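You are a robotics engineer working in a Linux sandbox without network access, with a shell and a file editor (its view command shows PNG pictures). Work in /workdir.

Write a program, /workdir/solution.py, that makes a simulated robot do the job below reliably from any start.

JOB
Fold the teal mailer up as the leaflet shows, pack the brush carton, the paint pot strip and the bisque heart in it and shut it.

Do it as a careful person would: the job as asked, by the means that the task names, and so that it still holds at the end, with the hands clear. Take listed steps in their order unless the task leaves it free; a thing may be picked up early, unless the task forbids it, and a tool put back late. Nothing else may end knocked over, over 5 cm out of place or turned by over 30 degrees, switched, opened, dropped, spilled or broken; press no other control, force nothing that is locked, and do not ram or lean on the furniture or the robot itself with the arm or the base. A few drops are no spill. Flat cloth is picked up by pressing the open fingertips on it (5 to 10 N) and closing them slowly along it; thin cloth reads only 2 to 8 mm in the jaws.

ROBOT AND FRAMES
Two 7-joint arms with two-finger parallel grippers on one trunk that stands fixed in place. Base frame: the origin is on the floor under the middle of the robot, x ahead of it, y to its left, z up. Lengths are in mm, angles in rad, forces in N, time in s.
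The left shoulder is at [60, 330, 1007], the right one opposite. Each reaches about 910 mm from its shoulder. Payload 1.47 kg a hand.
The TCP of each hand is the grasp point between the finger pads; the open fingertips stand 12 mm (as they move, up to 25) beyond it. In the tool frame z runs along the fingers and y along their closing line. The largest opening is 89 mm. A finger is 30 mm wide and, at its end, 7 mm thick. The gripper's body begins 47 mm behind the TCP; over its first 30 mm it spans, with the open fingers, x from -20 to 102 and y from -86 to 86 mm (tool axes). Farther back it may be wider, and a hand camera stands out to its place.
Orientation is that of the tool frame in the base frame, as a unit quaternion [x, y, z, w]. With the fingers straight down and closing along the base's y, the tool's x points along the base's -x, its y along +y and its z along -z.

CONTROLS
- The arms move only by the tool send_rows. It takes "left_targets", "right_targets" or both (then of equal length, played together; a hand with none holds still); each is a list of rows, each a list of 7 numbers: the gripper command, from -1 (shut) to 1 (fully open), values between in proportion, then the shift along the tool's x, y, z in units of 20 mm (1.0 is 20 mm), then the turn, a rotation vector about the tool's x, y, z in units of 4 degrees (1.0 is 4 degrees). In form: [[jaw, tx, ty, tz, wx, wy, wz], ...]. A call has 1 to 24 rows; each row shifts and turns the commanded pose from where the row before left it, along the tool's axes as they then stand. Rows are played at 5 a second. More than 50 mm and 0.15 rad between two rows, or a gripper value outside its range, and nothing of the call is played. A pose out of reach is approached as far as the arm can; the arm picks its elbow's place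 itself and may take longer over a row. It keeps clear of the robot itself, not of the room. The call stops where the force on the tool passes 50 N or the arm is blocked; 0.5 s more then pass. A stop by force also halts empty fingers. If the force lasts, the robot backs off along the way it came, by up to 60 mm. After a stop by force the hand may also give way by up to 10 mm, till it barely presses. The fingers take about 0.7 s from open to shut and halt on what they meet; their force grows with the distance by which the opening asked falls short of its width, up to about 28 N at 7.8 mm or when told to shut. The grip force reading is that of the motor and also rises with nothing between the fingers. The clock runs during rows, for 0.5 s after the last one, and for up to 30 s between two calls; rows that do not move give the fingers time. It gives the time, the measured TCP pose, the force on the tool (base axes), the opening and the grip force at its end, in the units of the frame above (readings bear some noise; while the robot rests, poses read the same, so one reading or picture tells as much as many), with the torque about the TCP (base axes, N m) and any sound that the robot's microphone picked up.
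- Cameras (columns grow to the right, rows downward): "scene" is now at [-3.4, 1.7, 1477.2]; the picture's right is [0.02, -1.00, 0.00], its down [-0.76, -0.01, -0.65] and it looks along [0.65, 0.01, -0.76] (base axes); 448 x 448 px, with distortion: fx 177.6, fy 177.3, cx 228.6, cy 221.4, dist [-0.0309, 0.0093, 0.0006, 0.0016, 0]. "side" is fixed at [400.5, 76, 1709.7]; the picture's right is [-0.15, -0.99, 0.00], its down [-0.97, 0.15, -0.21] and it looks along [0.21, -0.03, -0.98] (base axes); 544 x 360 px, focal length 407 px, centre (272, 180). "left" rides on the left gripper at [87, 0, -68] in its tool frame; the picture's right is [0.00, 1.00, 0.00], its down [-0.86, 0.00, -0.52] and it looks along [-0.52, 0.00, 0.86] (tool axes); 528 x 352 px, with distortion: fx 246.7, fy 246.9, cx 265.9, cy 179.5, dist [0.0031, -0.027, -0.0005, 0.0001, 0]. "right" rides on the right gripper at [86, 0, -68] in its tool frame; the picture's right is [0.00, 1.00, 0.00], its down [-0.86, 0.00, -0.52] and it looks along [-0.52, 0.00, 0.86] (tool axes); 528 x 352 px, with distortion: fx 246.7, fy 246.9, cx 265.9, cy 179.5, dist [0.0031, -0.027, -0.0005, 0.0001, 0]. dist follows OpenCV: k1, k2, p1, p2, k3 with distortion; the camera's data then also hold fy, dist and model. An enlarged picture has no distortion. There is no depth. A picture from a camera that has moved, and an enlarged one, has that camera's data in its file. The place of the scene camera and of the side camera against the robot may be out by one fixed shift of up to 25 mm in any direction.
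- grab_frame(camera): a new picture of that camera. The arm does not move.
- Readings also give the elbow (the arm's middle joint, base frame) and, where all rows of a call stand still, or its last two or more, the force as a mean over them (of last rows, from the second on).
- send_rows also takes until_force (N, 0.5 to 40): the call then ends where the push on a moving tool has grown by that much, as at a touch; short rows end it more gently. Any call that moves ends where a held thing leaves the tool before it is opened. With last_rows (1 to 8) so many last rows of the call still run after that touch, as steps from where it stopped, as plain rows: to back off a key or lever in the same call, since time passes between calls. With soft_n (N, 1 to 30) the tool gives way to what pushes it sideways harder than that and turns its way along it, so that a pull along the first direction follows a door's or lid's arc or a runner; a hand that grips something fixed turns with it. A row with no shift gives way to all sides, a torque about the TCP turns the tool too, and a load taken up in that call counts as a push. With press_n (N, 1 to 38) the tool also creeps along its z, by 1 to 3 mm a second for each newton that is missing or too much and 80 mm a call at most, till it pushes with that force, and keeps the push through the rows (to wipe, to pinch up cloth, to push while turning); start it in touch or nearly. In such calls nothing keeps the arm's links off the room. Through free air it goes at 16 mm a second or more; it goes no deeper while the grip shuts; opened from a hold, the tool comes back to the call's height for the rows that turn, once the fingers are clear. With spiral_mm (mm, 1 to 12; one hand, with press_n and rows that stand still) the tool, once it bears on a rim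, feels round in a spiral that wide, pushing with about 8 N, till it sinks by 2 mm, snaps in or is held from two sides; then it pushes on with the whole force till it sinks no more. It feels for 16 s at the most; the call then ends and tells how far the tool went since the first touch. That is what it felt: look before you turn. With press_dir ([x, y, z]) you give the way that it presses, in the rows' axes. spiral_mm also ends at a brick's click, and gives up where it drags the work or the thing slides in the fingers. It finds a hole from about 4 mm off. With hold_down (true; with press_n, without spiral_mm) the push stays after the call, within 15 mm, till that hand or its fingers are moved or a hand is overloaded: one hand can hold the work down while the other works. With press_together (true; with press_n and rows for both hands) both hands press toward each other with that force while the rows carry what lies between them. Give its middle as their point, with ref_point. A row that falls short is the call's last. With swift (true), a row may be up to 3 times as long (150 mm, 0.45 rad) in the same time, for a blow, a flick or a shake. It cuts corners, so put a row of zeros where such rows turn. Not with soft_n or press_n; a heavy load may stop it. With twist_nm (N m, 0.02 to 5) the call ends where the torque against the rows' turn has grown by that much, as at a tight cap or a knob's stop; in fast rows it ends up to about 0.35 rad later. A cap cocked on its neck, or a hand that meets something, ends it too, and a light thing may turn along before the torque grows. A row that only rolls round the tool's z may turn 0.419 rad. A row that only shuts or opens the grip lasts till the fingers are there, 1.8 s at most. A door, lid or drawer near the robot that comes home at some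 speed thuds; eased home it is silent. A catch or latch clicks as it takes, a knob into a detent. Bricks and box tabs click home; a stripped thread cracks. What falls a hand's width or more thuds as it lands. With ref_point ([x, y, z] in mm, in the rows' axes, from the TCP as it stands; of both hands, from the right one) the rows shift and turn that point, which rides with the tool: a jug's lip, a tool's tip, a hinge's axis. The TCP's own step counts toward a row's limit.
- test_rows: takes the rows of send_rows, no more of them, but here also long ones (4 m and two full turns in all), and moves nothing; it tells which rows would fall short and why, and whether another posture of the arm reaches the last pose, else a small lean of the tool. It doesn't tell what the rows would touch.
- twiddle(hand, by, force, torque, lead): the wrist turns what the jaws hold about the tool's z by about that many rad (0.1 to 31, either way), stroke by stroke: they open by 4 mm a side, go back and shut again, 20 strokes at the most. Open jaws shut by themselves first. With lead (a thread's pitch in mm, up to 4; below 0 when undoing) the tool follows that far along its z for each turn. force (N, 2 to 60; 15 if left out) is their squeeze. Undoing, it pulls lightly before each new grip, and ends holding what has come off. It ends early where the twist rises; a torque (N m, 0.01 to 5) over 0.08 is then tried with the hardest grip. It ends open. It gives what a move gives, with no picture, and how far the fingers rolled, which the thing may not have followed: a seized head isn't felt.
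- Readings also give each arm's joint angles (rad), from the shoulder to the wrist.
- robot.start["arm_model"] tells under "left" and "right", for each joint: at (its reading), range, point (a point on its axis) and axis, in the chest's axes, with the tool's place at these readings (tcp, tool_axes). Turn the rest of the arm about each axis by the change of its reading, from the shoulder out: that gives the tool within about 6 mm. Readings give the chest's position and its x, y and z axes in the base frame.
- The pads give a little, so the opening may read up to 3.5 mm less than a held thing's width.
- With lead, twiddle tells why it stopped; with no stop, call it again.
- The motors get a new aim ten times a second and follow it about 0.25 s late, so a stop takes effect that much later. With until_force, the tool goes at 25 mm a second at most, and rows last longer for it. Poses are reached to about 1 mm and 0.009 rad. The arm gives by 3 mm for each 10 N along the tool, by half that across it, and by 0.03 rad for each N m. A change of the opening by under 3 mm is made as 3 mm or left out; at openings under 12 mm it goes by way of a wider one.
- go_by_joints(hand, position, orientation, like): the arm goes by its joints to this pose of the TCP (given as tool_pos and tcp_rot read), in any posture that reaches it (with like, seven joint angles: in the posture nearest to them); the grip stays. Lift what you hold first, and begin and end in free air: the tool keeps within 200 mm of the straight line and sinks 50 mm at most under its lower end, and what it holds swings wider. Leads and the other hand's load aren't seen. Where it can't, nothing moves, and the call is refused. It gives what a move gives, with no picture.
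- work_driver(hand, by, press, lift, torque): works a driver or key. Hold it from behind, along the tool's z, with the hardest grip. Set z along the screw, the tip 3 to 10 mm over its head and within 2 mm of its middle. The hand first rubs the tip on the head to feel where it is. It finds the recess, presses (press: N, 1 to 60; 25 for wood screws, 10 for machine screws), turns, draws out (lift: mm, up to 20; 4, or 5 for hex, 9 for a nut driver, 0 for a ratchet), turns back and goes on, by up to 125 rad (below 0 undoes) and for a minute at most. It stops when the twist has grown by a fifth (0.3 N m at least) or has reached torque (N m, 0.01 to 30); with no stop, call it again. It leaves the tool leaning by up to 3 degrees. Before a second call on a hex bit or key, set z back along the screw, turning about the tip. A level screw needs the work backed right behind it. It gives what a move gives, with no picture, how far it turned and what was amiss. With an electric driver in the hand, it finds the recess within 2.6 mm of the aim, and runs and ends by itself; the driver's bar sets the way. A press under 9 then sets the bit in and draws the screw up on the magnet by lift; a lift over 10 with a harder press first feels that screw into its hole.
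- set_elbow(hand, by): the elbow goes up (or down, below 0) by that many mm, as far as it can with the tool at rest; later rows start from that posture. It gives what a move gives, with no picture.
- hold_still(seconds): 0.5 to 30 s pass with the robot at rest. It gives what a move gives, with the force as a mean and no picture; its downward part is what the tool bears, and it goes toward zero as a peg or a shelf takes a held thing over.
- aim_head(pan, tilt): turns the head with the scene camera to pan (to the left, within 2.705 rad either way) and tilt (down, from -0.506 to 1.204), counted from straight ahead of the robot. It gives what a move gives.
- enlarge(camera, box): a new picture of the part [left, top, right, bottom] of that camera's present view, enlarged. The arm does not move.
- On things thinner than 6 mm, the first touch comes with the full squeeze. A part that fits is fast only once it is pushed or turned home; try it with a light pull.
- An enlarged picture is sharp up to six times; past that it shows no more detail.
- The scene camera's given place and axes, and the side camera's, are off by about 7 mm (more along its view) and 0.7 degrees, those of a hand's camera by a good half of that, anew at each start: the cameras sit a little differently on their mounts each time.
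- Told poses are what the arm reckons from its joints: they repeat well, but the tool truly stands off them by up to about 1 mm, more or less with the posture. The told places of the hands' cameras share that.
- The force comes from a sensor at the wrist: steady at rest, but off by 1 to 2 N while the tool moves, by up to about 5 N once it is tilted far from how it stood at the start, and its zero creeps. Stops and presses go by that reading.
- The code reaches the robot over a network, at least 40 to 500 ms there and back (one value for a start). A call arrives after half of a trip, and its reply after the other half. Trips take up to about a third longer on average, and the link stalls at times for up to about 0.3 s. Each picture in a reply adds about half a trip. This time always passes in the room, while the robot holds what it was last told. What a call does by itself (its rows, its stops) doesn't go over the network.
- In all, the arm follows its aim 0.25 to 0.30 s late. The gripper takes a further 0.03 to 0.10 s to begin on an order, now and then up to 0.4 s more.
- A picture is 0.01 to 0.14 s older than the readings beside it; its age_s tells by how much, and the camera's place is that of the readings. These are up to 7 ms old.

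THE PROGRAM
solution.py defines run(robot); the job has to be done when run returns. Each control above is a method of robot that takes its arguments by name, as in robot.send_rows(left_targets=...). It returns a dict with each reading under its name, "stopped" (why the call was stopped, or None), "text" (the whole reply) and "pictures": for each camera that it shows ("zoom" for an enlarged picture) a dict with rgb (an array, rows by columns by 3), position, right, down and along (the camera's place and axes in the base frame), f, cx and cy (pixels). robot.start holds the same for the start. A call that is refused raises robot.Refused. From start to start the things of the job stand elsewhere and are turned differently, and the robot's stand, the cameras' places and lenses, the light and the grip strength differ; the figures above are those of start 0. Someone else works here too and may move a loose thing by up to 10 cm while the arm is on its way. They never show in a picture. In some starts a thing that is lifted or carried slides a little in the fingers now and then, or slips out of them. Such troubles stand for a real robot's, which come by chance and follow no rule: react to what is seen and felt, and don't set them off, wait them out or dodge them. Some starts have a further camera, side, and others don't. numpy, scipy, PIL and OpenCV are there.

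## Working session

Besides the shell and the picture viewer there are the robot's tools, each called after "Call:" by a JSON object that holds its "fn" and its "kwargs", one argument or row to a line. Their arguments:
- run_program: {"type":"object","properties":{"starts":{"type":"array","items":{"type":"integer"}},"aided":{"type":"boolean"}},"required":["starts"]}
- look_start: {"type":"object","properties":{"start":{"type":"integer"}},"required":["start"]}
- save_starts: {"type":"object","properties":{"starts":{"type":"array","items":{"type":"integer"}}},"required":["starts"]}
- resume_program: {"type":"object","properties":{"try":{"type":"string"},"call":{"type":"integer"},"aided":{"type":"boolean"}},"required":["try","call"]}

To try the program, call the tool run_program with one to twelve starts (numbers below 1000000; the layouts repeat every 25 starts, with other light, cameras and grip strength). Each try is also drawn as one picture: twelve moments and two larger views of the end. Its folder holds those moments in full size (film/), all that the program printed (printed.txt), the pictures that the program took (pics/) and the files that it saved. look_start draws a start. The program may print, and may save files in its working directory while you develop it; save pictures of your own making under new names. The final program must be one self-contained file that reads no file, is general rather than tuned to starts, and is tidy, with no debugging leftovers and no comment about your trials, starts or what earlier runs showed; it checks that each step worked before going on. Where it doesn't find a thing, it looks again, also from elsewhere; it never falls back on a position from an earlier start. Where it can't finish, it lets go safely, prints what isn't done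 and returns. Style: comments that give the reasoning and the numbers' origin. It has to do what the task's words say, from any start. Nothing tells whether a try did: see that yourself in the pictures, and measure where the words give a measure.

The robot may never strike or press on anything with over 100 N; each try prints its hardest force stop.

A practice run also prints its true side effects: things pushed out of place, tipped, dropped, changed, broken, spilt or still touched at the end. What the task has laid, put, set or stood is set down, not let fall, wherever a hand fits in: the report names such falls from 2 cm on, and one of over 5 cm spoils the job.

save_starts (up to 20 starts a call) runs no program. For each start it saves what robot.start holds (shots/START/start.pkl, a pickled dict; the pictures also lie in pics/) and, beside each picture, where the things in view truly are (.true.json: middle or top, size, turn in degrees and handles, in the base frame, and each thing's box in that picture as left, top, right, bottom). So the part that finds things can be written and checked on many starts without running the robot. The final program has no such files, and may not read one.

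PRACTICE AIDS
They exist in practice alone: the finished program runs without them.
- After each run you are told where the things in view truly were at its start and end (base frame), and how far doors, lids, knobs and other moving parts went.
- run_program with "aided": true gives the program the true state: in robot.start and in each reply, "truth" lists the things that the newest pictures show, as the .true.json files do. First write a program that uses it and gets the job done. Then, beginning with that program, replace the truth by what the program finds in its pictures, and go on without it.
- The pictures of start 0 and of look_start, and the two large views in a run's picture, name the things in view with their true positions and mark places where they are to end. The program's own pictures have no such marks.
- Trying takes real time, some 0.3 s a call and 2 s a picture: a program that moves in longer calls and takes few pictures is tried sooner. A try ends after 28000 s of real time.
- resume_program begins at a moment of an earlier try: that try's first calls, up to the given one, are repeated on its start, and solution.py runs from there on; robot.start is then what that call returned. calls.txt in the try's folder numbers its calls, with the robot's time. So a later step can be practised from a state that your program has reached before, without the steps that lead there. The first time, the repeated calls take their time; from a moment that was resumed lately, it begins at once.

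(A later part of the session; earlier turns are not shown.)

```bash
cd /workdir && ls && cat lib1.py
```

```text
__pycache__
body.py
chk.py
dry.py
lib0.py
lib1.py
mk.sh
model.py
mont.py
pics
pr.sh
runs
shots
solution.py
start0
steps.py
t1.py
t2.py
v
vis.py
import numpy as np, pickle
from scipy.spatial.transform import Rotation as Rot
def unit(v): v=np.asarray(v,float); return v/np.linalg.norm(v)
def rz(d): return Rot.from_euler('z',d,degrees=True).as_matrix()
def az(d): return np.array([np.cos(np.radians(d)),np.sin(np.radians(d)),0])
def orient(spin,lx,ly):
    """spin: azimuth of the camera side; (lx,ly): lean of the body in degrees toward +x,+y"""
    x=az(spin); z=np.array([0,0,-1.]); R=np.column_stack([x,np.cross(z,x),z])
    return Rot.from_rotvec(np.radians([-ly,lx,0])).as_matrix()@R
def params(R,near):
    up=-R[:,2]; a=np.degrees(np.arccos(np.clip(up[2],-1,1))); n=np.hypot(up[0],up[1])
    lx,ly=(up[:2]/n*a) if n>1e-9 else (0,0)
    x=Rot.from_rotvec(np.radians([ly,-lx,0])).as_matrix()@R[:,0]
    s=np.degrees(np.arctan2(x[1],x[0])); s+=360*np.round((near-s)/360)
    return np.array([s,lx,ly])
def tiplen(w):
    a=np.arcsin(np.clip((w/2-8.9)/55,-1,1)); return 55*np.cos(a)-29.8
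SH={'front wall':'F','back wall':'B','lid':'LID','tuck flap':'T','left front ear':'lfe','right front ear':'rfe','left back ear':'lbe','right back ear':'rbe','left outer wall':'lo','right outer wall':'ro','left wall top':'lt','right wall top':'rt','left inner wall':'li','right inner wall':'ri','left lid wing':'lw','right lid wing':'rw'}
def truth(r):
    th={t['name']:t for t in r.get('truth',[])}
    m=th.get('teal mailer')
    s='' if m is None else f"M{[int(v) for v in m['centre']]} {m['yaw']+90:.0f} t{m['tilt']} "
    return s+' '.join(f"{v}={th['teal mailer '+k]['now']:.0f}" for k,v in SH.items() if 'teal mailer '+k in th and abs(th['teal mailer '+k]['now'])>0.4)
class Bot:
    """state per hand: [x,y,z of fingertip, spin,lx,ly, opening] in the base frame"""
    def __init__(s,robot):
        s.r=robot; s.last=robot.start; s.q={}
        for h,sg in(('left',1),('right',-1)):
            j7=s.last[h+'_joint angles'][6]
            w=s.last[h+'_grip_width']
            s.q[h]=np.array([0,0,0,180+sg*np.degrees(j7+2.6),0,0,w if w>2 else 0]); s.sync(h)
        s.o=np.array([0,0,750.]); s.yaw=0; s.edge=430
        s.cams={k:v for k,v in robot.start.get('pictures',{}).items() if k in('scene','side')}
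    def sync(s,h):
        R=Rot.from_quat(s.last[h+'_tcp_rot']).as_matrix(); q=s.q[h]
        q[:3]=np.array(s.last[h+'_tool_pos'])+R[:,2]*tiplen(q[6]); q[3:6]=params(R,q[3])
    def aid(s):
        if not any(t['name']=='teal mailer' for t in s.last.get('truth',[])): s.last={**s.last,'truth':s.r.grab_frame(camera='side')['truth']}
        m={t['name']:t for t in s.last['truth']}['teal mailer']; s.o=np.array([*m['centre'][:2],750.]); s.yaw=m['yaw']+90
    def base(s,b):
        R=rz(s.yaw); return np.array([*(s.o+R@b[:3]),b[3]+s.yaw,*(R[:2,:2]@b[4:6]),b[6]])
    def box(s,q):
        R=rz(-s.yaw); return np.array([*(R@(q[:3]-s.o)),q[3]-s.yaw,*(R[:2,:2]@q[4:6]),q[6]])
    def at(s,h): return s.box(s.q[h])
    def full(s,prev,w):
        b=prev.copy()
        for i,v in enumerate(w):
            if v is not None: b[i]=v
        return b
    def tcp(s,q):
        R=orient(*q[3:6]); return q[:3]-R[:,2]*tiplen(q[6]),R
    def exp(s,**a): pass
    def check(s,seq,c,kw): pass
    def move(s,left=None,right=None,step=35,turn=7,c=0,**kw):
        """each: list of waypoints (x,y,z,spin,lx,ly,w) in the box frame; None keeps"""
        ways={h:w for h,w in(('left',left),('right',right)) if w is not None}
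        ways={h:(w if isinstance(w,list) else [w]) for h,w in ways.items()}
        N=max(map(len,ways.values())); seq={h:[s.q[h].copy()] for h in ways}
        for i in range(N):
            tg={h:s.base(s.full(s.box(seq[h][-1]),w[i] if i<len(w) else ())) for h,w in ways.items()}
            n=1
            for h in ways:
                a,b=seq[h][-1],tg[h]; d=b-a
                n=max(n,np.linalg.norm(d[:3])/step,(abs(d[3])+np.linalg.norm(d[4:6]))/turn,abs(d[6])/max(step,3))
            n=int(np.ceil(n-1e-6))
            for h in ways:
                a=seq[h][-1]; seq[h]+=[a+(tg[h]-a)*(k+1)/n for k in range(n)]
        for h in ways:
            for q in seq[h]:
                p,R=s.tcp(q); k=59+27*np.sin(np.pi/2*q[6]/89)
                P=np.array([(x,y,z) for x,a,z in((102,17,-53),(130,17,-80),(130,17,-126),(8,k,-54),(-8,k,-54),(37,56,-90),(-37,56,-90),(26,54,-58),(-26,54,-58)) for y in(-a,a)])@R.T+p
                if ((P[:,2]<753)&(P[:,0]>s.edge-3)).any(): print('GUARD',h,s.box(q).round()); raise SystemExit
        s.check(seq,c,kw)
        rows={}
        for h in ways:
            P=[s.tcp(q) for q in seq[h]]
            rows[h]=[[float(v) for v in(np.clip(q[6]/44.4-1,-1,1),*(R0.T@(p1-p0)/20),*(np.degrees(Rot.from_matrix(R0.T@R1).as_rotvec())/4))] for (p0,R0),(p1,R1),q in zip(P,P[1:],seq[h][1:])]
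        n=len(next(iter(rows.values())))
        for i in range(0,n,24):
            s.last=s.r.send_rows(**{h+'_targets':r[i:i+24] for h,r in rows.items()},**kw)
            for h in ways: s.q[h]=seq[h][min(i+24,n)].copy()
            if s.last['stopped']:
                if 'as was asked' not in s.last['stopped']: print('STOP',s.last['stopped'][:200])
                for h in ways: s.sync(h)
                return s.last
        for h in ways:
            e=np.linalg.norm(s.tcp(s.q[h])[0]-s.last[h+'_tool_pos'])
            if e>1.5 and np.linalg.norm(s.last[h+'_force'])<2 and 'press_n' not in kw: s.sync(h)
            if e>7: print('SHORT',h,round(e,1),s.last[h+'_joint angles'],s.last[h+'_elbow'],[l for l in s.last['text'].split('\n') if ':' not in l or 'short' in l])
            if e>25: raise SystemExit
        return s.last
    def L(s,*w,**kw): return s.move(left=list(w) if isinstance(w[0],tuple) else [w],**kw)
    def R(s,*w,**kw): return s.move(right=list(w) if isinstance(w[0],tuple) else [w],**kw)
    def H(s,h,*w,**kw): return s.move(**{h:list(w) if isinstance(w[0],tuple) else [w]},**kw)
    def press(s,h,n,d=(0,0,-1),rows=5):
        R=orient(*s.q[h][3:6]); j=float(np.clip(s.q[h][6]/44.4-1,-1,1))
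        s.last=s.r.send_rows(**{h+'_targets':[[j,0,0,0,0,0,0]]*rows},press_n=n,press_dir=[float(v) for v in R.T@rz(s.yaw)@np.array(d,float)],hold_down=True); s.sync(h)
    def still(s,t=0.5): s.last=s.r.hold_still(seconds=t)
    def meas(s,h):
        r=s.last; R=Rot.from_quat(r[h+'_tcp_rot']).as_matrix()
        return rz(-s.yaw)@(np.array(r[h+'_tool_pos'])+R[:,2]*tiplen(r[h+'_grip_width'])-s.o)
    def force(s,h): return rz(-s.yaw)@np.array(s.last.get(h+'_mean force',s.last[h+'_force']))
    def say(s,tag,hs='lr'):
        r=s.last; out=[tag]
        for h in('left','right'):
            if h[0] in hs: out.append(f"{h[0]}({' '.join('%.1f'%v for v in s.meas(h))}) F({' '.join('%.1f'%v for v in s.force(h))})")
        snd=[l for l in r['text'].split('\n') if 'sound' in l or 'heard' in l or 'click' in l]
        print(*out,truth(r),*snd)
    def zoom(s,cam='scene',p=(0,0,20),half=150):
        if cam not in s.cams: s.cams[cam]=s.r.grab_frame(camera=cam)['pictures'][cam]
        z=s.cams[cam]
        d=s.o+rz(s.yaw)@np.array(p,float)-z['position']; k=z['f']/(d@z['along'])
        u=z['cx']+k*(d@z['right']); v=z['cy']+k*(d@z['down']); w=half*k
        r=s.r.enlarge(camera=cam,box=[int(u-w),int(v-w),int(u+w),int(v+w)]); s.last={**s.last,'truth':r.get('truth',[])}; return r
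    def snap(s,cam):
        r=s.r.grab_frame(camera=cam); s.last={**s.last,'truth':r.get('truth',[])}; return r['pictures'][cam]
_=None
TIPPTS=np.array([(x,y,0) for x in(-15,15) for y in(-7,7)]+[(x,y,-10) for x in(-10,10) for y in(-15,15)],float)
def touch(p,n,spin,lx,ly):
    """tip state such that the shut fingertip touches the plane through p (normal n toward the finger)"""
    n=unit(n); P=TIPPTS@orient(spin,lx,ly).T
    return (*(np.array(p,float)-n*(P@n).min()),spin,lx,ly)
def wall(a,r,y,spin,lx,ly,g=1):
    t=np.radians(a); n=np.array([g*np.sin(t),0,-np.cos(t)])
    return touch(np.array([g*(45.5+r*np.cos(t)),y,1.5+r*np.sin(t)])+1.5*n,n,spin,lx,ly)
def swing(q,pt,axis,a,b=None):
    """state q carried about a hinge by a degrees, the hand itself turning by b"""
    f=lambda d:Rot.from_rotvec(np.radians(d)*np.array(axis,float)).as_matrix()
    return (*(np.array(pt)+f(a)@(np.array(q[:3])-pt)),*params(f(a if b is None else b)@orient(*q[3:6]),q[3]))
```

```bash
cd /workdir && cat -n steps.py && cat dry.py && cat mk.sh pr.sh
```

```text
     1	def cage(B,edge,yt=None):
     2	    B.aid(); o0,y0=B.o.copy(),B.yaw
     3	    B.move(left=(106.5,114,120,450,0,0,0),right=(106.5,-114,120,-90,0,0,0),turn=8)
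     4	    B.move(left=(_,_,8),right=(_,_,8))
     5	    for h in('left','right'):
     6	        B.H(h,_,_,-4,until_force=2,step=2); B.say('touch',h[0])
     7	    zl,zr=B.at('left')[2],B.at('right')[2]
     8	    o1=np.array([edge+60,o0[1] if yt is None else yt,750.])
     9	    n=int(max(abs(y0)/5,np.linalg.norm(o1-o0)/15))+1
    10	    W={'left':[],'right':[]}
    11	    for k in np.arange(1,n+1)/n:
    12	        for h,g,sp,z in(('left',1,450,zl),('right',-1,-90,zr)):
    13	            p=rz(-y0)@(k*(o1-o0))+rz(-k*y0)@[106.5,114*g,z+0.3]
    14	            W[h].append((*p,sp-k*y0))
    15	    B.move(**W,step=3,turn=1.2); B.say('dragged')
    16	    B.move(left=(_,_,60),right=(_,_,60)); B.aid(); B.say('up'); print(B.o,B.yaw)
    17	def hold(B,h,q,n=28):
    18	    B.H(h,*q[:2],q[2]+12,*q[3:]); B.H(h,_,_,q[2]-12,until_force=15,step=3); B.press(h,n); B.say('hold',h[0])
    19	def angle(B,h,g):
    20	    P=TIPPTS[:4]@orient(*B.at(h)[3:6]).T+B.meas(h); x=g*P[:,0]-45.5; z=P[:,2]-1.5
    21	    return np.degrees(np.arctan2(z,x)+np.arcsin(1.5/np.hypot(x,z))).max()
    22	def over(B,h,g,goal,w):
    23	    a=goal
    24	    for i in range(4):
    25	        B.H(h,*wall(a,*w,g=g),step=3,c=1); B.snap(h); got=angle(B,h,g); B.say(f'cmd {a:.0f} got {got:.0f}',h[0])
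    26	        if got>goal-1.5: break
    27	        a+=goal-got
    28	def back1(B):
    29	    B.move(left=(152,170,70,270,0,45,0),right=(-107,-25,40,180,0,0,0),turn=8)
    30	    B.R(_,_,6,c=1); B.R(_,_,-8,step=2,c=1); B.L(152,150,24,270,0,72,c=1); q0=(152,55,24,270,0,72); B.L(*q0,c=1); B.say('under')
    31	    B.R(_,_,8,step=3,c=1); B.say('rest')
    32	    B.R((_,_,45),(-18,-10,55,180,-58,-18)); hold(B,'right',(-18,-10,22))
    33	    sw=lambda a:swing(q0,(45.5,0,1.5),(0,-1,0),a,min(a,70))
    34	    B.L(*[sw(a) for a in range(10,121,10)],step=12,c=1); B.snap('left'); B.say('B1')
    35	    B.L(*[sw(a) for a in range(100,35,-10)],step=20,c=1); B.exp(B=76,lw=18)
    36	    B.L((_,170),(135,170,70,360,10,35),(110,40,45,360,20,33)); B.snap('left'); B.say('free'); B.aid()
    37	def back2(B,goal=152):
    38	    B.L(*[wall(*w) for w in[(70,52,38,360,22,33),(95,48,35,360,20,30),(115,46,30,360,12,25),(135,46,25,360,5,20)]],step=8,c=1); B.snap('left'); B.say('B135')
    39	    over(B,'left',1,goal,(46,25,360,0,20)); B.still(3)
    40	    B.L(*[wall(a,46,30,360,l,25) for a,l in((135,5),(115,12),(95,20),(75,23))],step=10,c=1); B.exp(B=88)
    41	    B.L((95,70,70,360,15,30),(110,200,90)); let(B,'right'); B.R(-60,-20,70,180,-30,-10); B.snap('left'); B.say('free'); B.aid()
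    42	def let(B,h):
    43	    B.H(h,_,_,B.at(h)[2]+22,c=1,step=12); B.sync(h)
    44	def front1(B):
    45	    B.move(left=[(60,220,100,270,0,35),(-5,190,100,180,-5,35),(-5,45,50)],right=[(-90,-70,120,180,-10,0),(-120,-70,120,0,-10,0),(-125,-30,50,0,-42,-10)],turn=8); hold(B,'left',(-5,45,12))
    46	    B.R((-123,-30,-30),(-98,-30,-30))
    47	    w=(-30,0,-44,-10)
    48	    B.R(*[wall(a,r,*w,g=-1) for a,r in[(-8,51),(10,50),(30,49),(50,48),(75,48),(100,48)]],step=8,c=1); B.snap('right'); B.say('F1'); print(B.last['right_joint angles'])
    49	    B.R(*[wall(a,48,*w,g=-1) for a in(75,50,30)],step=15,c=1); B.exp(F=52); let(B,'left'); B.snap('right'); B.say('free'); B.aid()
    50	def front2(B,goal=152):
    51	    hold(B,'left',(22,58,12,180,-12,45)); w=(-20,0,-44,-10)
    52	    B.R(*[wall(a,45,*w,g=-1) for a in(45,70,95,115,135)],step=8,c=1); B.snap('right'); B.say('F135')
    53	    over(B,'right',-1,goal,(40,*w)); B.still(3)
    54	    B.R(*[wall(a,42,*w,g=-1) for a in(135,115,95,75)],step=10,c=1); B.exp(F=88)
    55	    B.R(-100,-40,90,0,-30,-10); let(B,'left'); B.L(0,130,100,180,-5,35); B.snap('right'); B.say('free'); B.aid()
    56	HS={1:'left',-1:'right'}
    57	def sp(s,a): return a if s>0 else 360-a
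    58	def grab(B,s):
    59	    h=HS[s]; w=(sp(s,450),0,27*s)
    60	    B.H(h,-49,55*s,115,*w,36,turn=8); B.H(h,-47,28*s,17); B.H(h,*[_]*6,0,step=10,c=1); B.snap(h); B.say(f'grab w{B.last[h+"_grip_width"]}',h[0])
    61	def carry(B,s,x,y,yaw):
    62	    h=HS[s]; q=B.at(h); q[0]=-45.5; B.o=np.array([x,y,750.]); B.yaw=yaw
    63	    B.H(h,*q,step=12,turn=4,c=1); B.snap(h); B.say('carried',h[0])
    64	def drop(B,s):
    65	    h=HS[s]; B.H(h,*[_]*6,30,c=1); B.H(h,_,60*s,115); B.H(h,-45,170*s,130,sp(s,340),0,30*s,0,turn=8)
    66	def ear(B,s,g,over):
    67	    h=HS[s]; w=(sp(s,270),0,68*s)
    68	    def P(e,r,d=0):
    69	        t=np.radians(e); n=np.array([g*np.cos(t),s*np.sin(t),0])
    70	        return touch(np.array([g*(46.5+d-r*np.sin(t)),s*(80+r*np.cos(t)),21])+1.5*n,n,*w)
    71	    B.H(h,(88*g,150*s,21),((92 if g>0 else 80)*g,102*s,21))
    72	    way=[P(45,24),P(65,28),P(90,23),P(112,22),P(145,32,over/2),P(172,36,over)]
    73	    B.H(h,(55*g,102*s),*way[:1],step=8,c=1); B.snap(h); B.say('e45')
    74	    B.H(h,*way[1:],step=8,c=1); B.snap(h); B.say('e')
    75	    B.H(h,*way[-2:0:-1],c=1,step=15); B.exp(**{h[0]+'fb'[g>0]+'e':90}); B.H(h,_,150*s); B.snap(h); B.say('free',h[0])
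    76	def ears(B,s,x,y,yb,yf):
    77	    h=HS[s]; carry(B,-s,x,y,yb)
    78	    B.H(h,(-20,170*s,110,sp(s,270),0,40*s,0),(0,160*s,40,_,_,68*s),turn=8)
    79	    ear(B,s,1,4); carry(B,-s,x,y,yf); ear(B,s,-1,0)
    80	    B.H(h,-30,190*s,100,_,_,45*s)
    81	def side(B,s,X=-8):
    82	    h=HS[s]
    83	    B.H(h,(X-10,250*s,70,180,0,62*s,0),(X,240*s,-33),turn=8)
    84	    def P(a,r,l):
    85	        t=np.radians(a); n=np.array([0,s*np.sin(t),-np.cos(t)])
    86	        return touch(np.array([X,s*(83.2+r*np.cos(t)),1.5+r*np.sin(t)])+1.5*n,n,180,0,l*s)
    87	    B.H(h,X,184*s,-33)
    88	    B.H(h,P(0,100,62),P(20,100,62),P(40,98,62),P(60,96,60),P(75,95,58),P(88,94,55),step=8,c=1); B.snap(h); B.say('o88')
    89	    def J(I,O,w=None):
    90	        d=np.subtract(O,I); c=np.add(O,I)/2
    91	        return (X,c[0]*s,c[1],180,0,s*np.degrees(np.arctan2(-d[1],d[0])),np.hypot(*d) if w is None else w)
    92	    for I,O in(((88,92),(117,51)),((66,91),(93,50)),((53,78),(85.5,46)),((45,60),(85,42)),((47,43),(85,36)),((54,28),(85,28)),((56,15),(85.5,15)),((67,15),(85,15))):
    93	        for k in range(3):
    94	            if not B.H(h,*J(I,O),step=5,turn=4,c=1)['stopped']: break
    95	    B.H(h,_,80*s,_,_,_,_,0,step=30,c=1); B.snap(h); B.say(f'shut w{B.last[h+"_grip_width"]}',h[0])
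    96	    B.exp(**{h[0]+k:90 for k in'oti'}); B.H(h,*[_]*6,24,c=1); B.H(h,_,_,78); B.H(h,0,79*s,68,_,_,_,0)
    97	    for n in(6,10): B.H(h,_,_,45,until_force=n,step=2,c=1); B.snap(h); B.say('press',h[0])
    98	    B.H(h,-10,_,110); B.snap(h); B.say('free')
    99	def walls(B,x,y):
   100	    grab(B,-1); ears(B,1,x,y,5,5); drop(B,-1); B.snap('right'); B.aid()
   101	    grab(B,1); ears(B,-1,x,y,-28,-10); carry(B,1,x,y,-25); side(B,-1); B.R(-30,-170,130,_,0,-25); drop(B,1); B.snap('left'); B.aid()
   102	    grab(B,-1); carry(B,-1,x,y,25); side(B,1)
   103	class Lid:
   104	    def __init__(L,b,lid):
   105	        L.h=np.array([45.5+57.4*np.cos(np.radians(b)),0,1.5+57.4*np.sin(np.radians(b))]); L.t=90-b-lid
   106	    def __call__(L,q):
   107	        """q: tip state against an upright lid whose middle plane is x=0, with z from the flat blank's X"""
   108	        p=swing((q[0],q[1],q[2]-102.9,*q[3:6]),np.zeros(3),(0,1,0),L.t)
   109	        return (*(np.array(p[:3])+L.h),*p[3:],q[6] if len(q)>6 else 0)
   110	U=140
   111	def clamp(B,L,s):
   112	    h=HS[s]; w=(sp(s,270),0,68*s)
   113	    B.H(h,L((-5,175*s,U+90,sp(s,270),0,50*s,60)),L((-5,140*s,U+25,*w,60)),turn=8); B.H(h,L((-2,50*s,U,*w,60)))
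   114	    B.H(h,L((0,50*s,U,*w,0)),step=12,c=1); B.snap(h); B.say(f'clamp w{B.last[h+"_grip_width"]}',h[0])
   115	def unclamp(B,L,s,w=50):
   116	    h=HS[s]; B.H(h,*[_]*6,w,c=1); B.H(h,L((0,140*s,U+25,sp(s,270),0,68*s,w)),c=1,step=20)
   117	def wing(B,L,s):
   118	    h=HS[s]; w=(sp(s,270),0,68*s)
   119	    def P(e,r):
   120	        t=np.radians(e); n=np.array([np.cos(t),s*np.sin(t),0])
   121	        return L(touch(np.array([-r*np.sin(t),s*(72+r*np.cos(t)),U])+1.5*n,n,*w))
   122	    def J(i,o,y): return L((-(i+o)/2,y*s,U,*w,i-o))
   123	    B.H(h,L((30,145*s,U+12,*w)),L((30,101*s,U+8,*w)),turn=8)
   124	    B.H(h,L((0,101*s,U+8,*w)),P(45,24),step=8,c=1); B.snap(h); B.say('w45')
   125	    B.H(h,P(70,25),P(88,26),step=8,c=1); B.H(h,J(26,-8,80),step=8,c=1); B.snap(h); B.say('w90')
   126	    for q in(J(23,-6,64),J(14,-5,52)):
   127	        for k in range(3):
   128	            if not B.H(h,*q,step=6,c=1)['stopped']: break
   129	    B.H(h,*J(1.5,1.5,50),step=20,c=1); B.snap(h); B.say(f'w w{B.last[h+"_grip_width"]}'); B.exp(**{h[0]+'w':172})
   130	def flap(B,L,s,goal):
   131	    h=HS[s]; w=(sp(s,450),-L.t-5,15*s)
   132	    def P(e,r):
   133	        t=np.radians(e); n=np.array([np.cos(t),0,np.sin(t)])
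   134	        return L(touch(np.array([-r*np.sin(t),10*s,190.3+r*np.cos(t)])+1.5*n,n,*w))
   135	    B.H(h,L((0,170*s,260,sp(s,330),-L.t,30*s)),L((42,10*s,280,*w)),L((42,10*s,220,*w)),turn=8)
   136	    way=[P(e,r) for e,r in((45,26),(70,30),(90,32),(110,32),(130,32)) if e<goal-5]+[P(goal,32)]
   137	    B.H(h,L((5,10*s,220,*w)),way[0],step=8,c=1); B.snap(h); B.say('t45')
   138	    B.H(h,*way[1:],step=8,c=1); B.snap(h); B.say('t')
   139	    B.H(h,*way[-2::-1],step=15,c=1); B.exp(T=0.56*goal); B.H(h,L((-10,10*s,270,*w))); B.snap(h); B.say('free')
   140	def flaps(B,goal):
   141	    L=Lid(74,-6)
   142	    clamp(B,L,1); B.R(L((10,-190,U+80,90,0,-50)),turn=8); wing(B,L,-1); unclamp(B,L,1); wing(B,L,1); unclamp(B,L,1,60); B.exp(lw=90)
   143	    flap(B,L,1,goal); B.L(L((-40,170,280,450,-L.t,20))); B.zoom('scene',(30,0,80),130); B.say('flaps')
   144	def crease(B):
   145	    q=(1.5*-1,-50,U,90,0,-68,0)
   146	    B.R(*[Lid(*a)(q) for a in((90,-4),(91,10),(91,25),(91,40))],step=8,turn=4,c=1); B.snap('right'); B.say('lid40','r')
   147	    B.R(*[Lid(*a)(q) for a in((90,30),(86,22))],step=10,c=1); unclamp(B,Lid(86,22),-1,30); B.exp(rw=90,B=86,LID=22); B.R(-10,-200,170); B.zoom('scene',(30,0,80),130); B.say('free','r'); B.aid()
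   148	def shut(B,b=74,fs=(60,80,98,95,90)):
   149	    H=np.array([45.5+57.4*np.cos(np.radians(b)),1.5+57.4*np.sin(np.radians(b))])
   150	    def d(a): t=np.radians(a); return np.array([-np.cos(t),np.sin(t)]),np.array([np.sin(t),np.cos(t)])
   151	    def O(phi,r=61): u,n=d(phi); return H+r*u+1.5*n
   152	    def I(phi,f,r): u,n=d(phi-f); return H+87.4*d(phi)[0]+r*u+1.5*n
   153	    def V(o,i): c=(o+i)/2; e=o-i; return (c[0],5,c[1],450,np.degrees(np.arctan2(-e[1],e[0])),0,np.hypot(*e))
   154	    def W(o,l,w): return V(o,o+w*d(l)[0])
   155	    def rep(t): B.snap('right'); B.say(t)
   156	    def go(*q):
   157	        for k in range(3):
   158	            if not B.L(*q,step=5,turn=4,c=1)['stopped']: break
   159	    q=(5,-93.5,66,-90,0,-8)
   160	    B.move(left=[(40,150,230,450,0,10,85),(H[0]-22,5,220,450,10,0,85)],right=[(0,-150,130,-90,0,-20,0),(5,-105,100,-90,0,-8)],turn=8); hold(B,'right',q,25)
   161	    B.L(*W(O(84)+[16,0],10,85)); B.snap('left'); B.say('over')
   162	    go(W(O(84),10,85),W(O(68),14,85),W(O(52),18,85)); rep('52')
   163	    for phi,f,r in zip((52,45,36,28,19),fs,(28,26,24,22,19)): go(V(O(phi),I(phi,f,r))); rep(f'{phi},{f}')
   164	    go(W(O(17),10,55)); rep('17'); go(W(O(8),10,55),W(O(-1),10,55)); rep('0')
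   165	    B.L(_,_,45,until_force=5,step=2); rep('press')
   166	    B.L(_,_,120,step=8,c=1); rep('off'); let(B,'right'); B.R(_,-130,130); B.still(10); B.L(0,200,150); B.zoom('scene',(0,0,50),110); B.say('free')
"""dry run: python3 dry.py 'back1(B);back2(B)' ; prints near misses of free moves"""
import sys,inspect,numpy as np
import chk
exec(open('lib1.py').read()); exec(open('steps.py').read())
class Fake:
    def __init__(s):
        s.p={'left':np.array([431,170,1033.]),'right':np.array([429,-174,1026.])}; s.R={h:orient(180,0,0) for h in s.p}; s.w={h:88.8 for h in s.p}; s.start=s.rep()
    def rep(s):
        r={'stopped':None,'text':'','pictures':{}}
        for h in s.p: r.update({h+'_tool_pos':s.p[h].copy(),h+'_tcp_rot':Rot.from_matrix(s.R[h]).as_quat(),h+'_force':[0,0,0],h+'_grip_width':s.w[h],h+'_joint angles':[0]*6+[-2.6],h+'_gripper_force':0,h+'_elbow':0})
        return r
    def send_rows(s,**k):
        for h in s.p:
            for r in k.get(h+'_targets',[]):
                s.p[h]=s.p[h]+s.R[h]@r[1:4]*20; s.R[h]=s.R[h]@Rot.from_rotvec(np.radians(r[4:])*4).as_matrix(); s.w[h]=(r[0]+1)*44.4
        return s.rep()
    def grab_frame(s,**k): return {}
    def hold_still(s,**k): return s.rep()
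class Dry(Bot):
    ang={}; lim=5
    def aid(s): pass
    def snap(s,*a): pass
    def zoom(s,*a): pass
    def say(s,*a): pass
    def exp(s,**a): s.ang={**s.ang,**a}
    def check(s,seq,c,kw):
        fr=[f for f in inspect.stack() if f.function not in('check','move','L','R','H','<listcomp>','hold')][0]
        if 'until_force' in kw:
            for h in seq:
                low=min(P[:,2].min() for P in chk.place(s.box(seq[h][-1])).values())
                if low<3:
                    for q in seq[h][1:]: q[2]=max(q[2],seq[h][-1][2]+3-low)
            return
        worst={}
        for h in seq:
            o='left' if h=='right' else 'right'
            for i in range(1,len(seq[h])):
              for k in(0.5,1):
                q=s.box(seq[h][i-1]*(1-k)+k*seq[h][i]); qo=s.box(seq[o][i] if o in seq else s.q[o])
                items=[] if c else [(t.split(':')[0],float(t.split(':')[1])) for t in chk.near(q,s.ang,s.lim,s.edge-s.o[0],s.yaw)]
                if k==1 and np.linalg.norm(q[:3]-qo[:3])<330:
                    d,n=chk.apart(q,qo)
                    if d<20: items.append(('HANDS '+n,d))
                r=chk.reach(h,s.base(q)-[0,0,750,0,0,0,0],(50,0))
                if r>640: items.append(('reach',-r))
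                for n,d in items:
                    if (h,n) not in worst or d<worst[h,n][0]: worst[h,n]=(d,q)
        if worst:
            h,_n=min(worst,key=lambda k:worst[k][0])
            print(f'{fr.function}:{fr.lineno}',' '.join(f'{h[0]}:{n}={d:.0f}' for (h,n),(d,q) in worst.items()),'@',worst[h,_n][1].round().astype(int).tolist())
B=Dry(Fake()); B.o=np.array([490,50,750.])
exec(sys.argv[1])
cat lib1.py steps.py > solution.py; printf 'def run(robot):\n    B=Bot(robot)\n    %s\n' "$1" >> solution.py; python3 -m py_compile solution.py
d=$(ls -d runs/* | tail -1); echo $d; cut -c1-${1:-230} $d/printed.txt
```

Call:
{"fn": "resume_program", "kwargs": {
  "try": "runs/031_start12",
  "call": 243,
  "aided": true
}}

```text
start 12: the program ran to its end; ended at 433 s after 33 calls; force stops 0; side effects: none; picture: runs/034_start12/film.png
truly, at the start (base frame, mm): teal mailer middle [577.0, 56.0, 751.0], turned -93.0 degrees; brush carton middle [738.0, -177.0, 758.0], turned 134.0 degrees; teal mailer inside top [581.0, 56.0, 753.0], turned -93.0 degrees; paint pot strip middle [717.0, 236.0, 758.0], turned -71.0 degrees; bisque heart middle [645.0, -281.0, 758.0], turned 4.0 degrees; teal mailer left front ear middle [511.0, 159.0, 751.0], turned to -0.0 degrees (shut 90.0, open 0.0); teal mailer front wall middle [504.0, 60.0, 751.0], turned to 0.0 degrees (shut 90.0, open 0.0); teal mailer right front ear middle [499.0, -39.0, 751.0], turned to -0.0 degrees (shut 90.0, open 0.0); teal mailer right inner wall middle [568.0, -119.0, 751.0], turned to -0.0 degrees (shut 90.0, open 0.0); teal mailer left outer wall middle [584.0, 168.0, 751.0], turned to -0.0 degrees (shut 90.0, open 0.0); teal mailer left wall top middle [585.0,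 200.0, 751.0], turned to -0.0 degrees (shut 90.0, open 0.0); teal mailer right wall top middle [569.0, -88.0, 751.0], turned to -0.0 degrees (shut 90.0, open 0.0); teal mailer left inner wall middle [587.0, 231.0, 751.0], turned to -0.0 degrees (shut 90.0, open 0.0); teal mailer right outer wall middle [571.0, -56.0, 751.0], turned to -0.0 degrees (shut 90.0, open 0.0); drying fan plug middle [515.0, -422.0, 865.0], turned 0.0 degrees; teal mailer left back ear middle [655.0, 151.0, 751.0], turned to 0.0 degrees (shut 90.0, open 0.0)
truly, at the end (base frame, mm): teal mailer middle [476.0, 122.0, 751.0], turned -99.0 degrees; brush carton middle [738.0, -177.0, 758.0], turned 134.0 degrees; teal mailer inside top [480.0, 122.0, 753.0], turned -99.0 degrees; paint pot strip middle [717.0, 236.0, 758.0], turned -71.0 degrees; bisque heart middle [645.0, -281.0, 758.0], turned 4.0 degrees; teal mailer right wall top middle [463.0, 43.0, 809.0], turned to 85.8 degrees (shut 90.0, open 0.0); teal mailer right lid wing middle [478.0, 54.0, 804.0], turned to 103.3 degrees (shut 90.0, open 0.0); teal mailer right outer wall middle [462.0, 40.0, 780.0], turned to 89.5 degrees (shut 90.0, open 0.0); teal mailer right inner wall middle [464.0, 47.0, 781.0], turned to 93.5 degrees (shut 90.0, open 0.0); teal mailer right back ear middle [497.0, 38.0, 783.0], turned to 89.2 degrees (shut 90.0, open 0.0); teal mailer right front ear middle [437.0, 47.0, 778.0], turned to 89.3 degrees (shut 90.0, open 0.0); teal mailer lid middle [496.0, 119.0, 823.0], turned to 84.3 degrees (shut 90.0, open 0.0); teal mailer tuck flap middle [445.0, 127.0, 817.0], turned to 85.2 degrees (shut 90.0, open 0.0); teal mailer left wall top middle [488.0, 202.0, 809.0], turned to 89.1 degrees (shut 90.0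, open 0.0); teal mailer left lid wing middle [500.0, 191.0, 804.0], turned to 89.8 degrees (shut 90.0, open 0.0); teal mailer left back ear middle [522.0, 196.0, 783.0], turned to 89.2 degrees (shut 90.0, open 0.0)
truly, parts that move: teal mailer left front ear turns from 90 (shut) to 0 (open) degrees: -0 at the start, -0 to -0 on the way, -0 at the end; teal mailer front wall turns from 90 (shut) to 0 (open) degrees: 0 at the start, 0 to 90.1 on the way, 89.9 at the end; teal mailer right front ear turns from 90 (shut) to 0 (open) degrees: -0 at the start, -0 to 90.3 on the way, 89.3 at the end; teal mailer right inner wall turns from 90 (shut) to 0 (open) degrees: -0 at the start, -0 to 93.5 on the way, 93.5 at the end; teal mailer left outer wall turns from 90 (shut) to 0 (open) degrees: -0 at the start, -0 to 89.4 on the way, 89.4 at the end; teal mailer left wall top turns from 90 (shut) to 0 (open) degrees: -0 at the start, -0 to 89.6 on the way, 89.1 at the end; teal mailer right wall top turns from 90 (shut) to 0 (open) degrees: -0 at the start, -0 to 85.8 on the way, 85.8 at the end; teal mailer left inner wall turns from 90 (shut) to 0 (open) degrees: -0 at the start, -0 to 90.2 on the way, 90.2 at the end
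hold r(5.8 -91.1 57.9) F(-5.7 -3.6 21.8) M[484, 121, 751] -15 t0 F=90 B=74 LID=24 T=60 rfe=90 rbe=91 ro=90 rt=86 ri=94 lw=90 rw=104
over l(30.1 4.9 125.0) F(0.4 0.5 0.7) r(6.0 -91.0 57.9) F(-5.7 -3.1 24.4) M[485, 121, 751] -15 t0 B=73 LID=24 T=60 rfe=90 rbe=91 ro=90 lt=90 rt=86 ri=94 lw=90 rw=104
52 l(-14.2 4.5 120.3) F(2.6 0.1 1.3) r(6.3 -90.9 57.9) F(-5.4 -2.7 24.6) M[485, 121, 751] -15 t0 F=90 LID=52 T=60 rfe=90 rbe=91 ro=90 lt=90 rt=86 ri=94 lw=90 rw=103
52,60 l(2.6 4.4 115.6) F(1.1 -0.2 2.7) r(6.5 -91.0 57.7) F(-5.0 -2.7 24.5) M[485, 121, 751] -14 t0 B=73 LID=53 T=60 rfe=90 rbe=91 ro=90 lt=90 rt=86 ri=94 lw=90 rw=103
45,80 l(-1.6 4.7 103.8) F(0.3 0.4 2.0) r(6.6 -90.9 57.7) F(-4.0 -2.4 23.8) M[485, 121, 751] -14 t0 F=90 LID=61 T=76 rfe=90 rbe=91 ro=90 lt=90 rt=86 ri=94 lw=90 rw=103
36,98 l(-4.6 4.3 91.6) F(-0.4 -0.5 2.5) r(6.7 -90.9 57.7) F(-3.9 -2.5 24.0) M[485, 121, 751] -14 t0 F=90 LID=70 T=92 rfe=90 rbe=91 ro=90 lt=90 rt=86 ri=94 lw=90 rw=103
28,95 l(-8.7 4.3 83.8) F(1.0 -1.7 2.5) r(6.7 -90.8 57.7) F(-3.9 -2.4 24.1) M[485, 121, 751] -14 t0 F=90 LID=76 T=89 rfe=90 rbe=91 ro=90 lt=90 rt=86 ri=94 lw=90 rw=103
19,90 l(-12.3 4.4 74.5) F(0.3 -0.1 3.0) r(7.0 -90.7 57.7) F(-3.8 -2.1 23.7) M[485, 122, 751] -14 t0 F=90 LID=85 T=85 rfe=90 rbe=91 ro=90 lt=90 rt=86 ri=94 lw=90 rw=103
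17 l(-23.4 4.8 82.3) F(1.3 -0.1 2.8) r(7.1 -90.6 57.9) F(-3.9 -2.0 24.2) M[485, 122, 751] -14 t0 F=90 LID=88 T=84 rfe=90 rbe=91 ro=90 lt=90 rt=86 ri=94 lw=90 rw=103
SHORT left 12.6 [-0.367, 0.34, 0.853, 2.103, -0.267, 0.976, 1.963] [195.9, 340.1, 1272.2] []
0 l(-18.2 4.5 72.1) F(9.5 1.5 12.6) r(7.1 -90.6 57.9) F(-3.4 -1.9 23.8) M[485, 122, 751] -14 t0 F=90 LID=92 T=82 rfe=90 rbe=91 ro=90 lt=90 rt=86 ri=94 lw=90 rw=103
press l(-23.0 5.1 55.1) F(1.1 0.7 4.0) r(6.6 -89.5 58.0) F(-4.9 -0.3 25.1) M[477, 125, 751] -9 t0 F=90 LID=92 T=82 rfe=89 rbe=89 ro=90 lt=89 rt=86 ri=94 lw=90 rw=103
off l(-22.7 4.7 119.7) F(0.5 0.2 0.5) r(6.9 -89.7 58.0) F(-4.9 -0.7 25.0) M[477, 125, 752] -9 t0 F=90 LID=86 T=85 rfe=89 rbe=89 ro=90 lt=89 rt=86 ri=94 lw=90 rw=103
SHORT right 15.5 [1.848, 1.084, -1.466, 1.957, 1.293, 1.276, 1.759] [39.1, -64.0, 1139.1] []
free l(0.7 200.4 149.4) F(0.3 0.4 0.5) r(4.7 -129.9 130.7) F(0.9 1.1 0.0) M[476, 122, 751] -9 t0 LID=84 T=85 rfe=89 lbe=89 rbe=89 ro=90 lt=89 rt=86 ri=94 lw=90 rw=103
```

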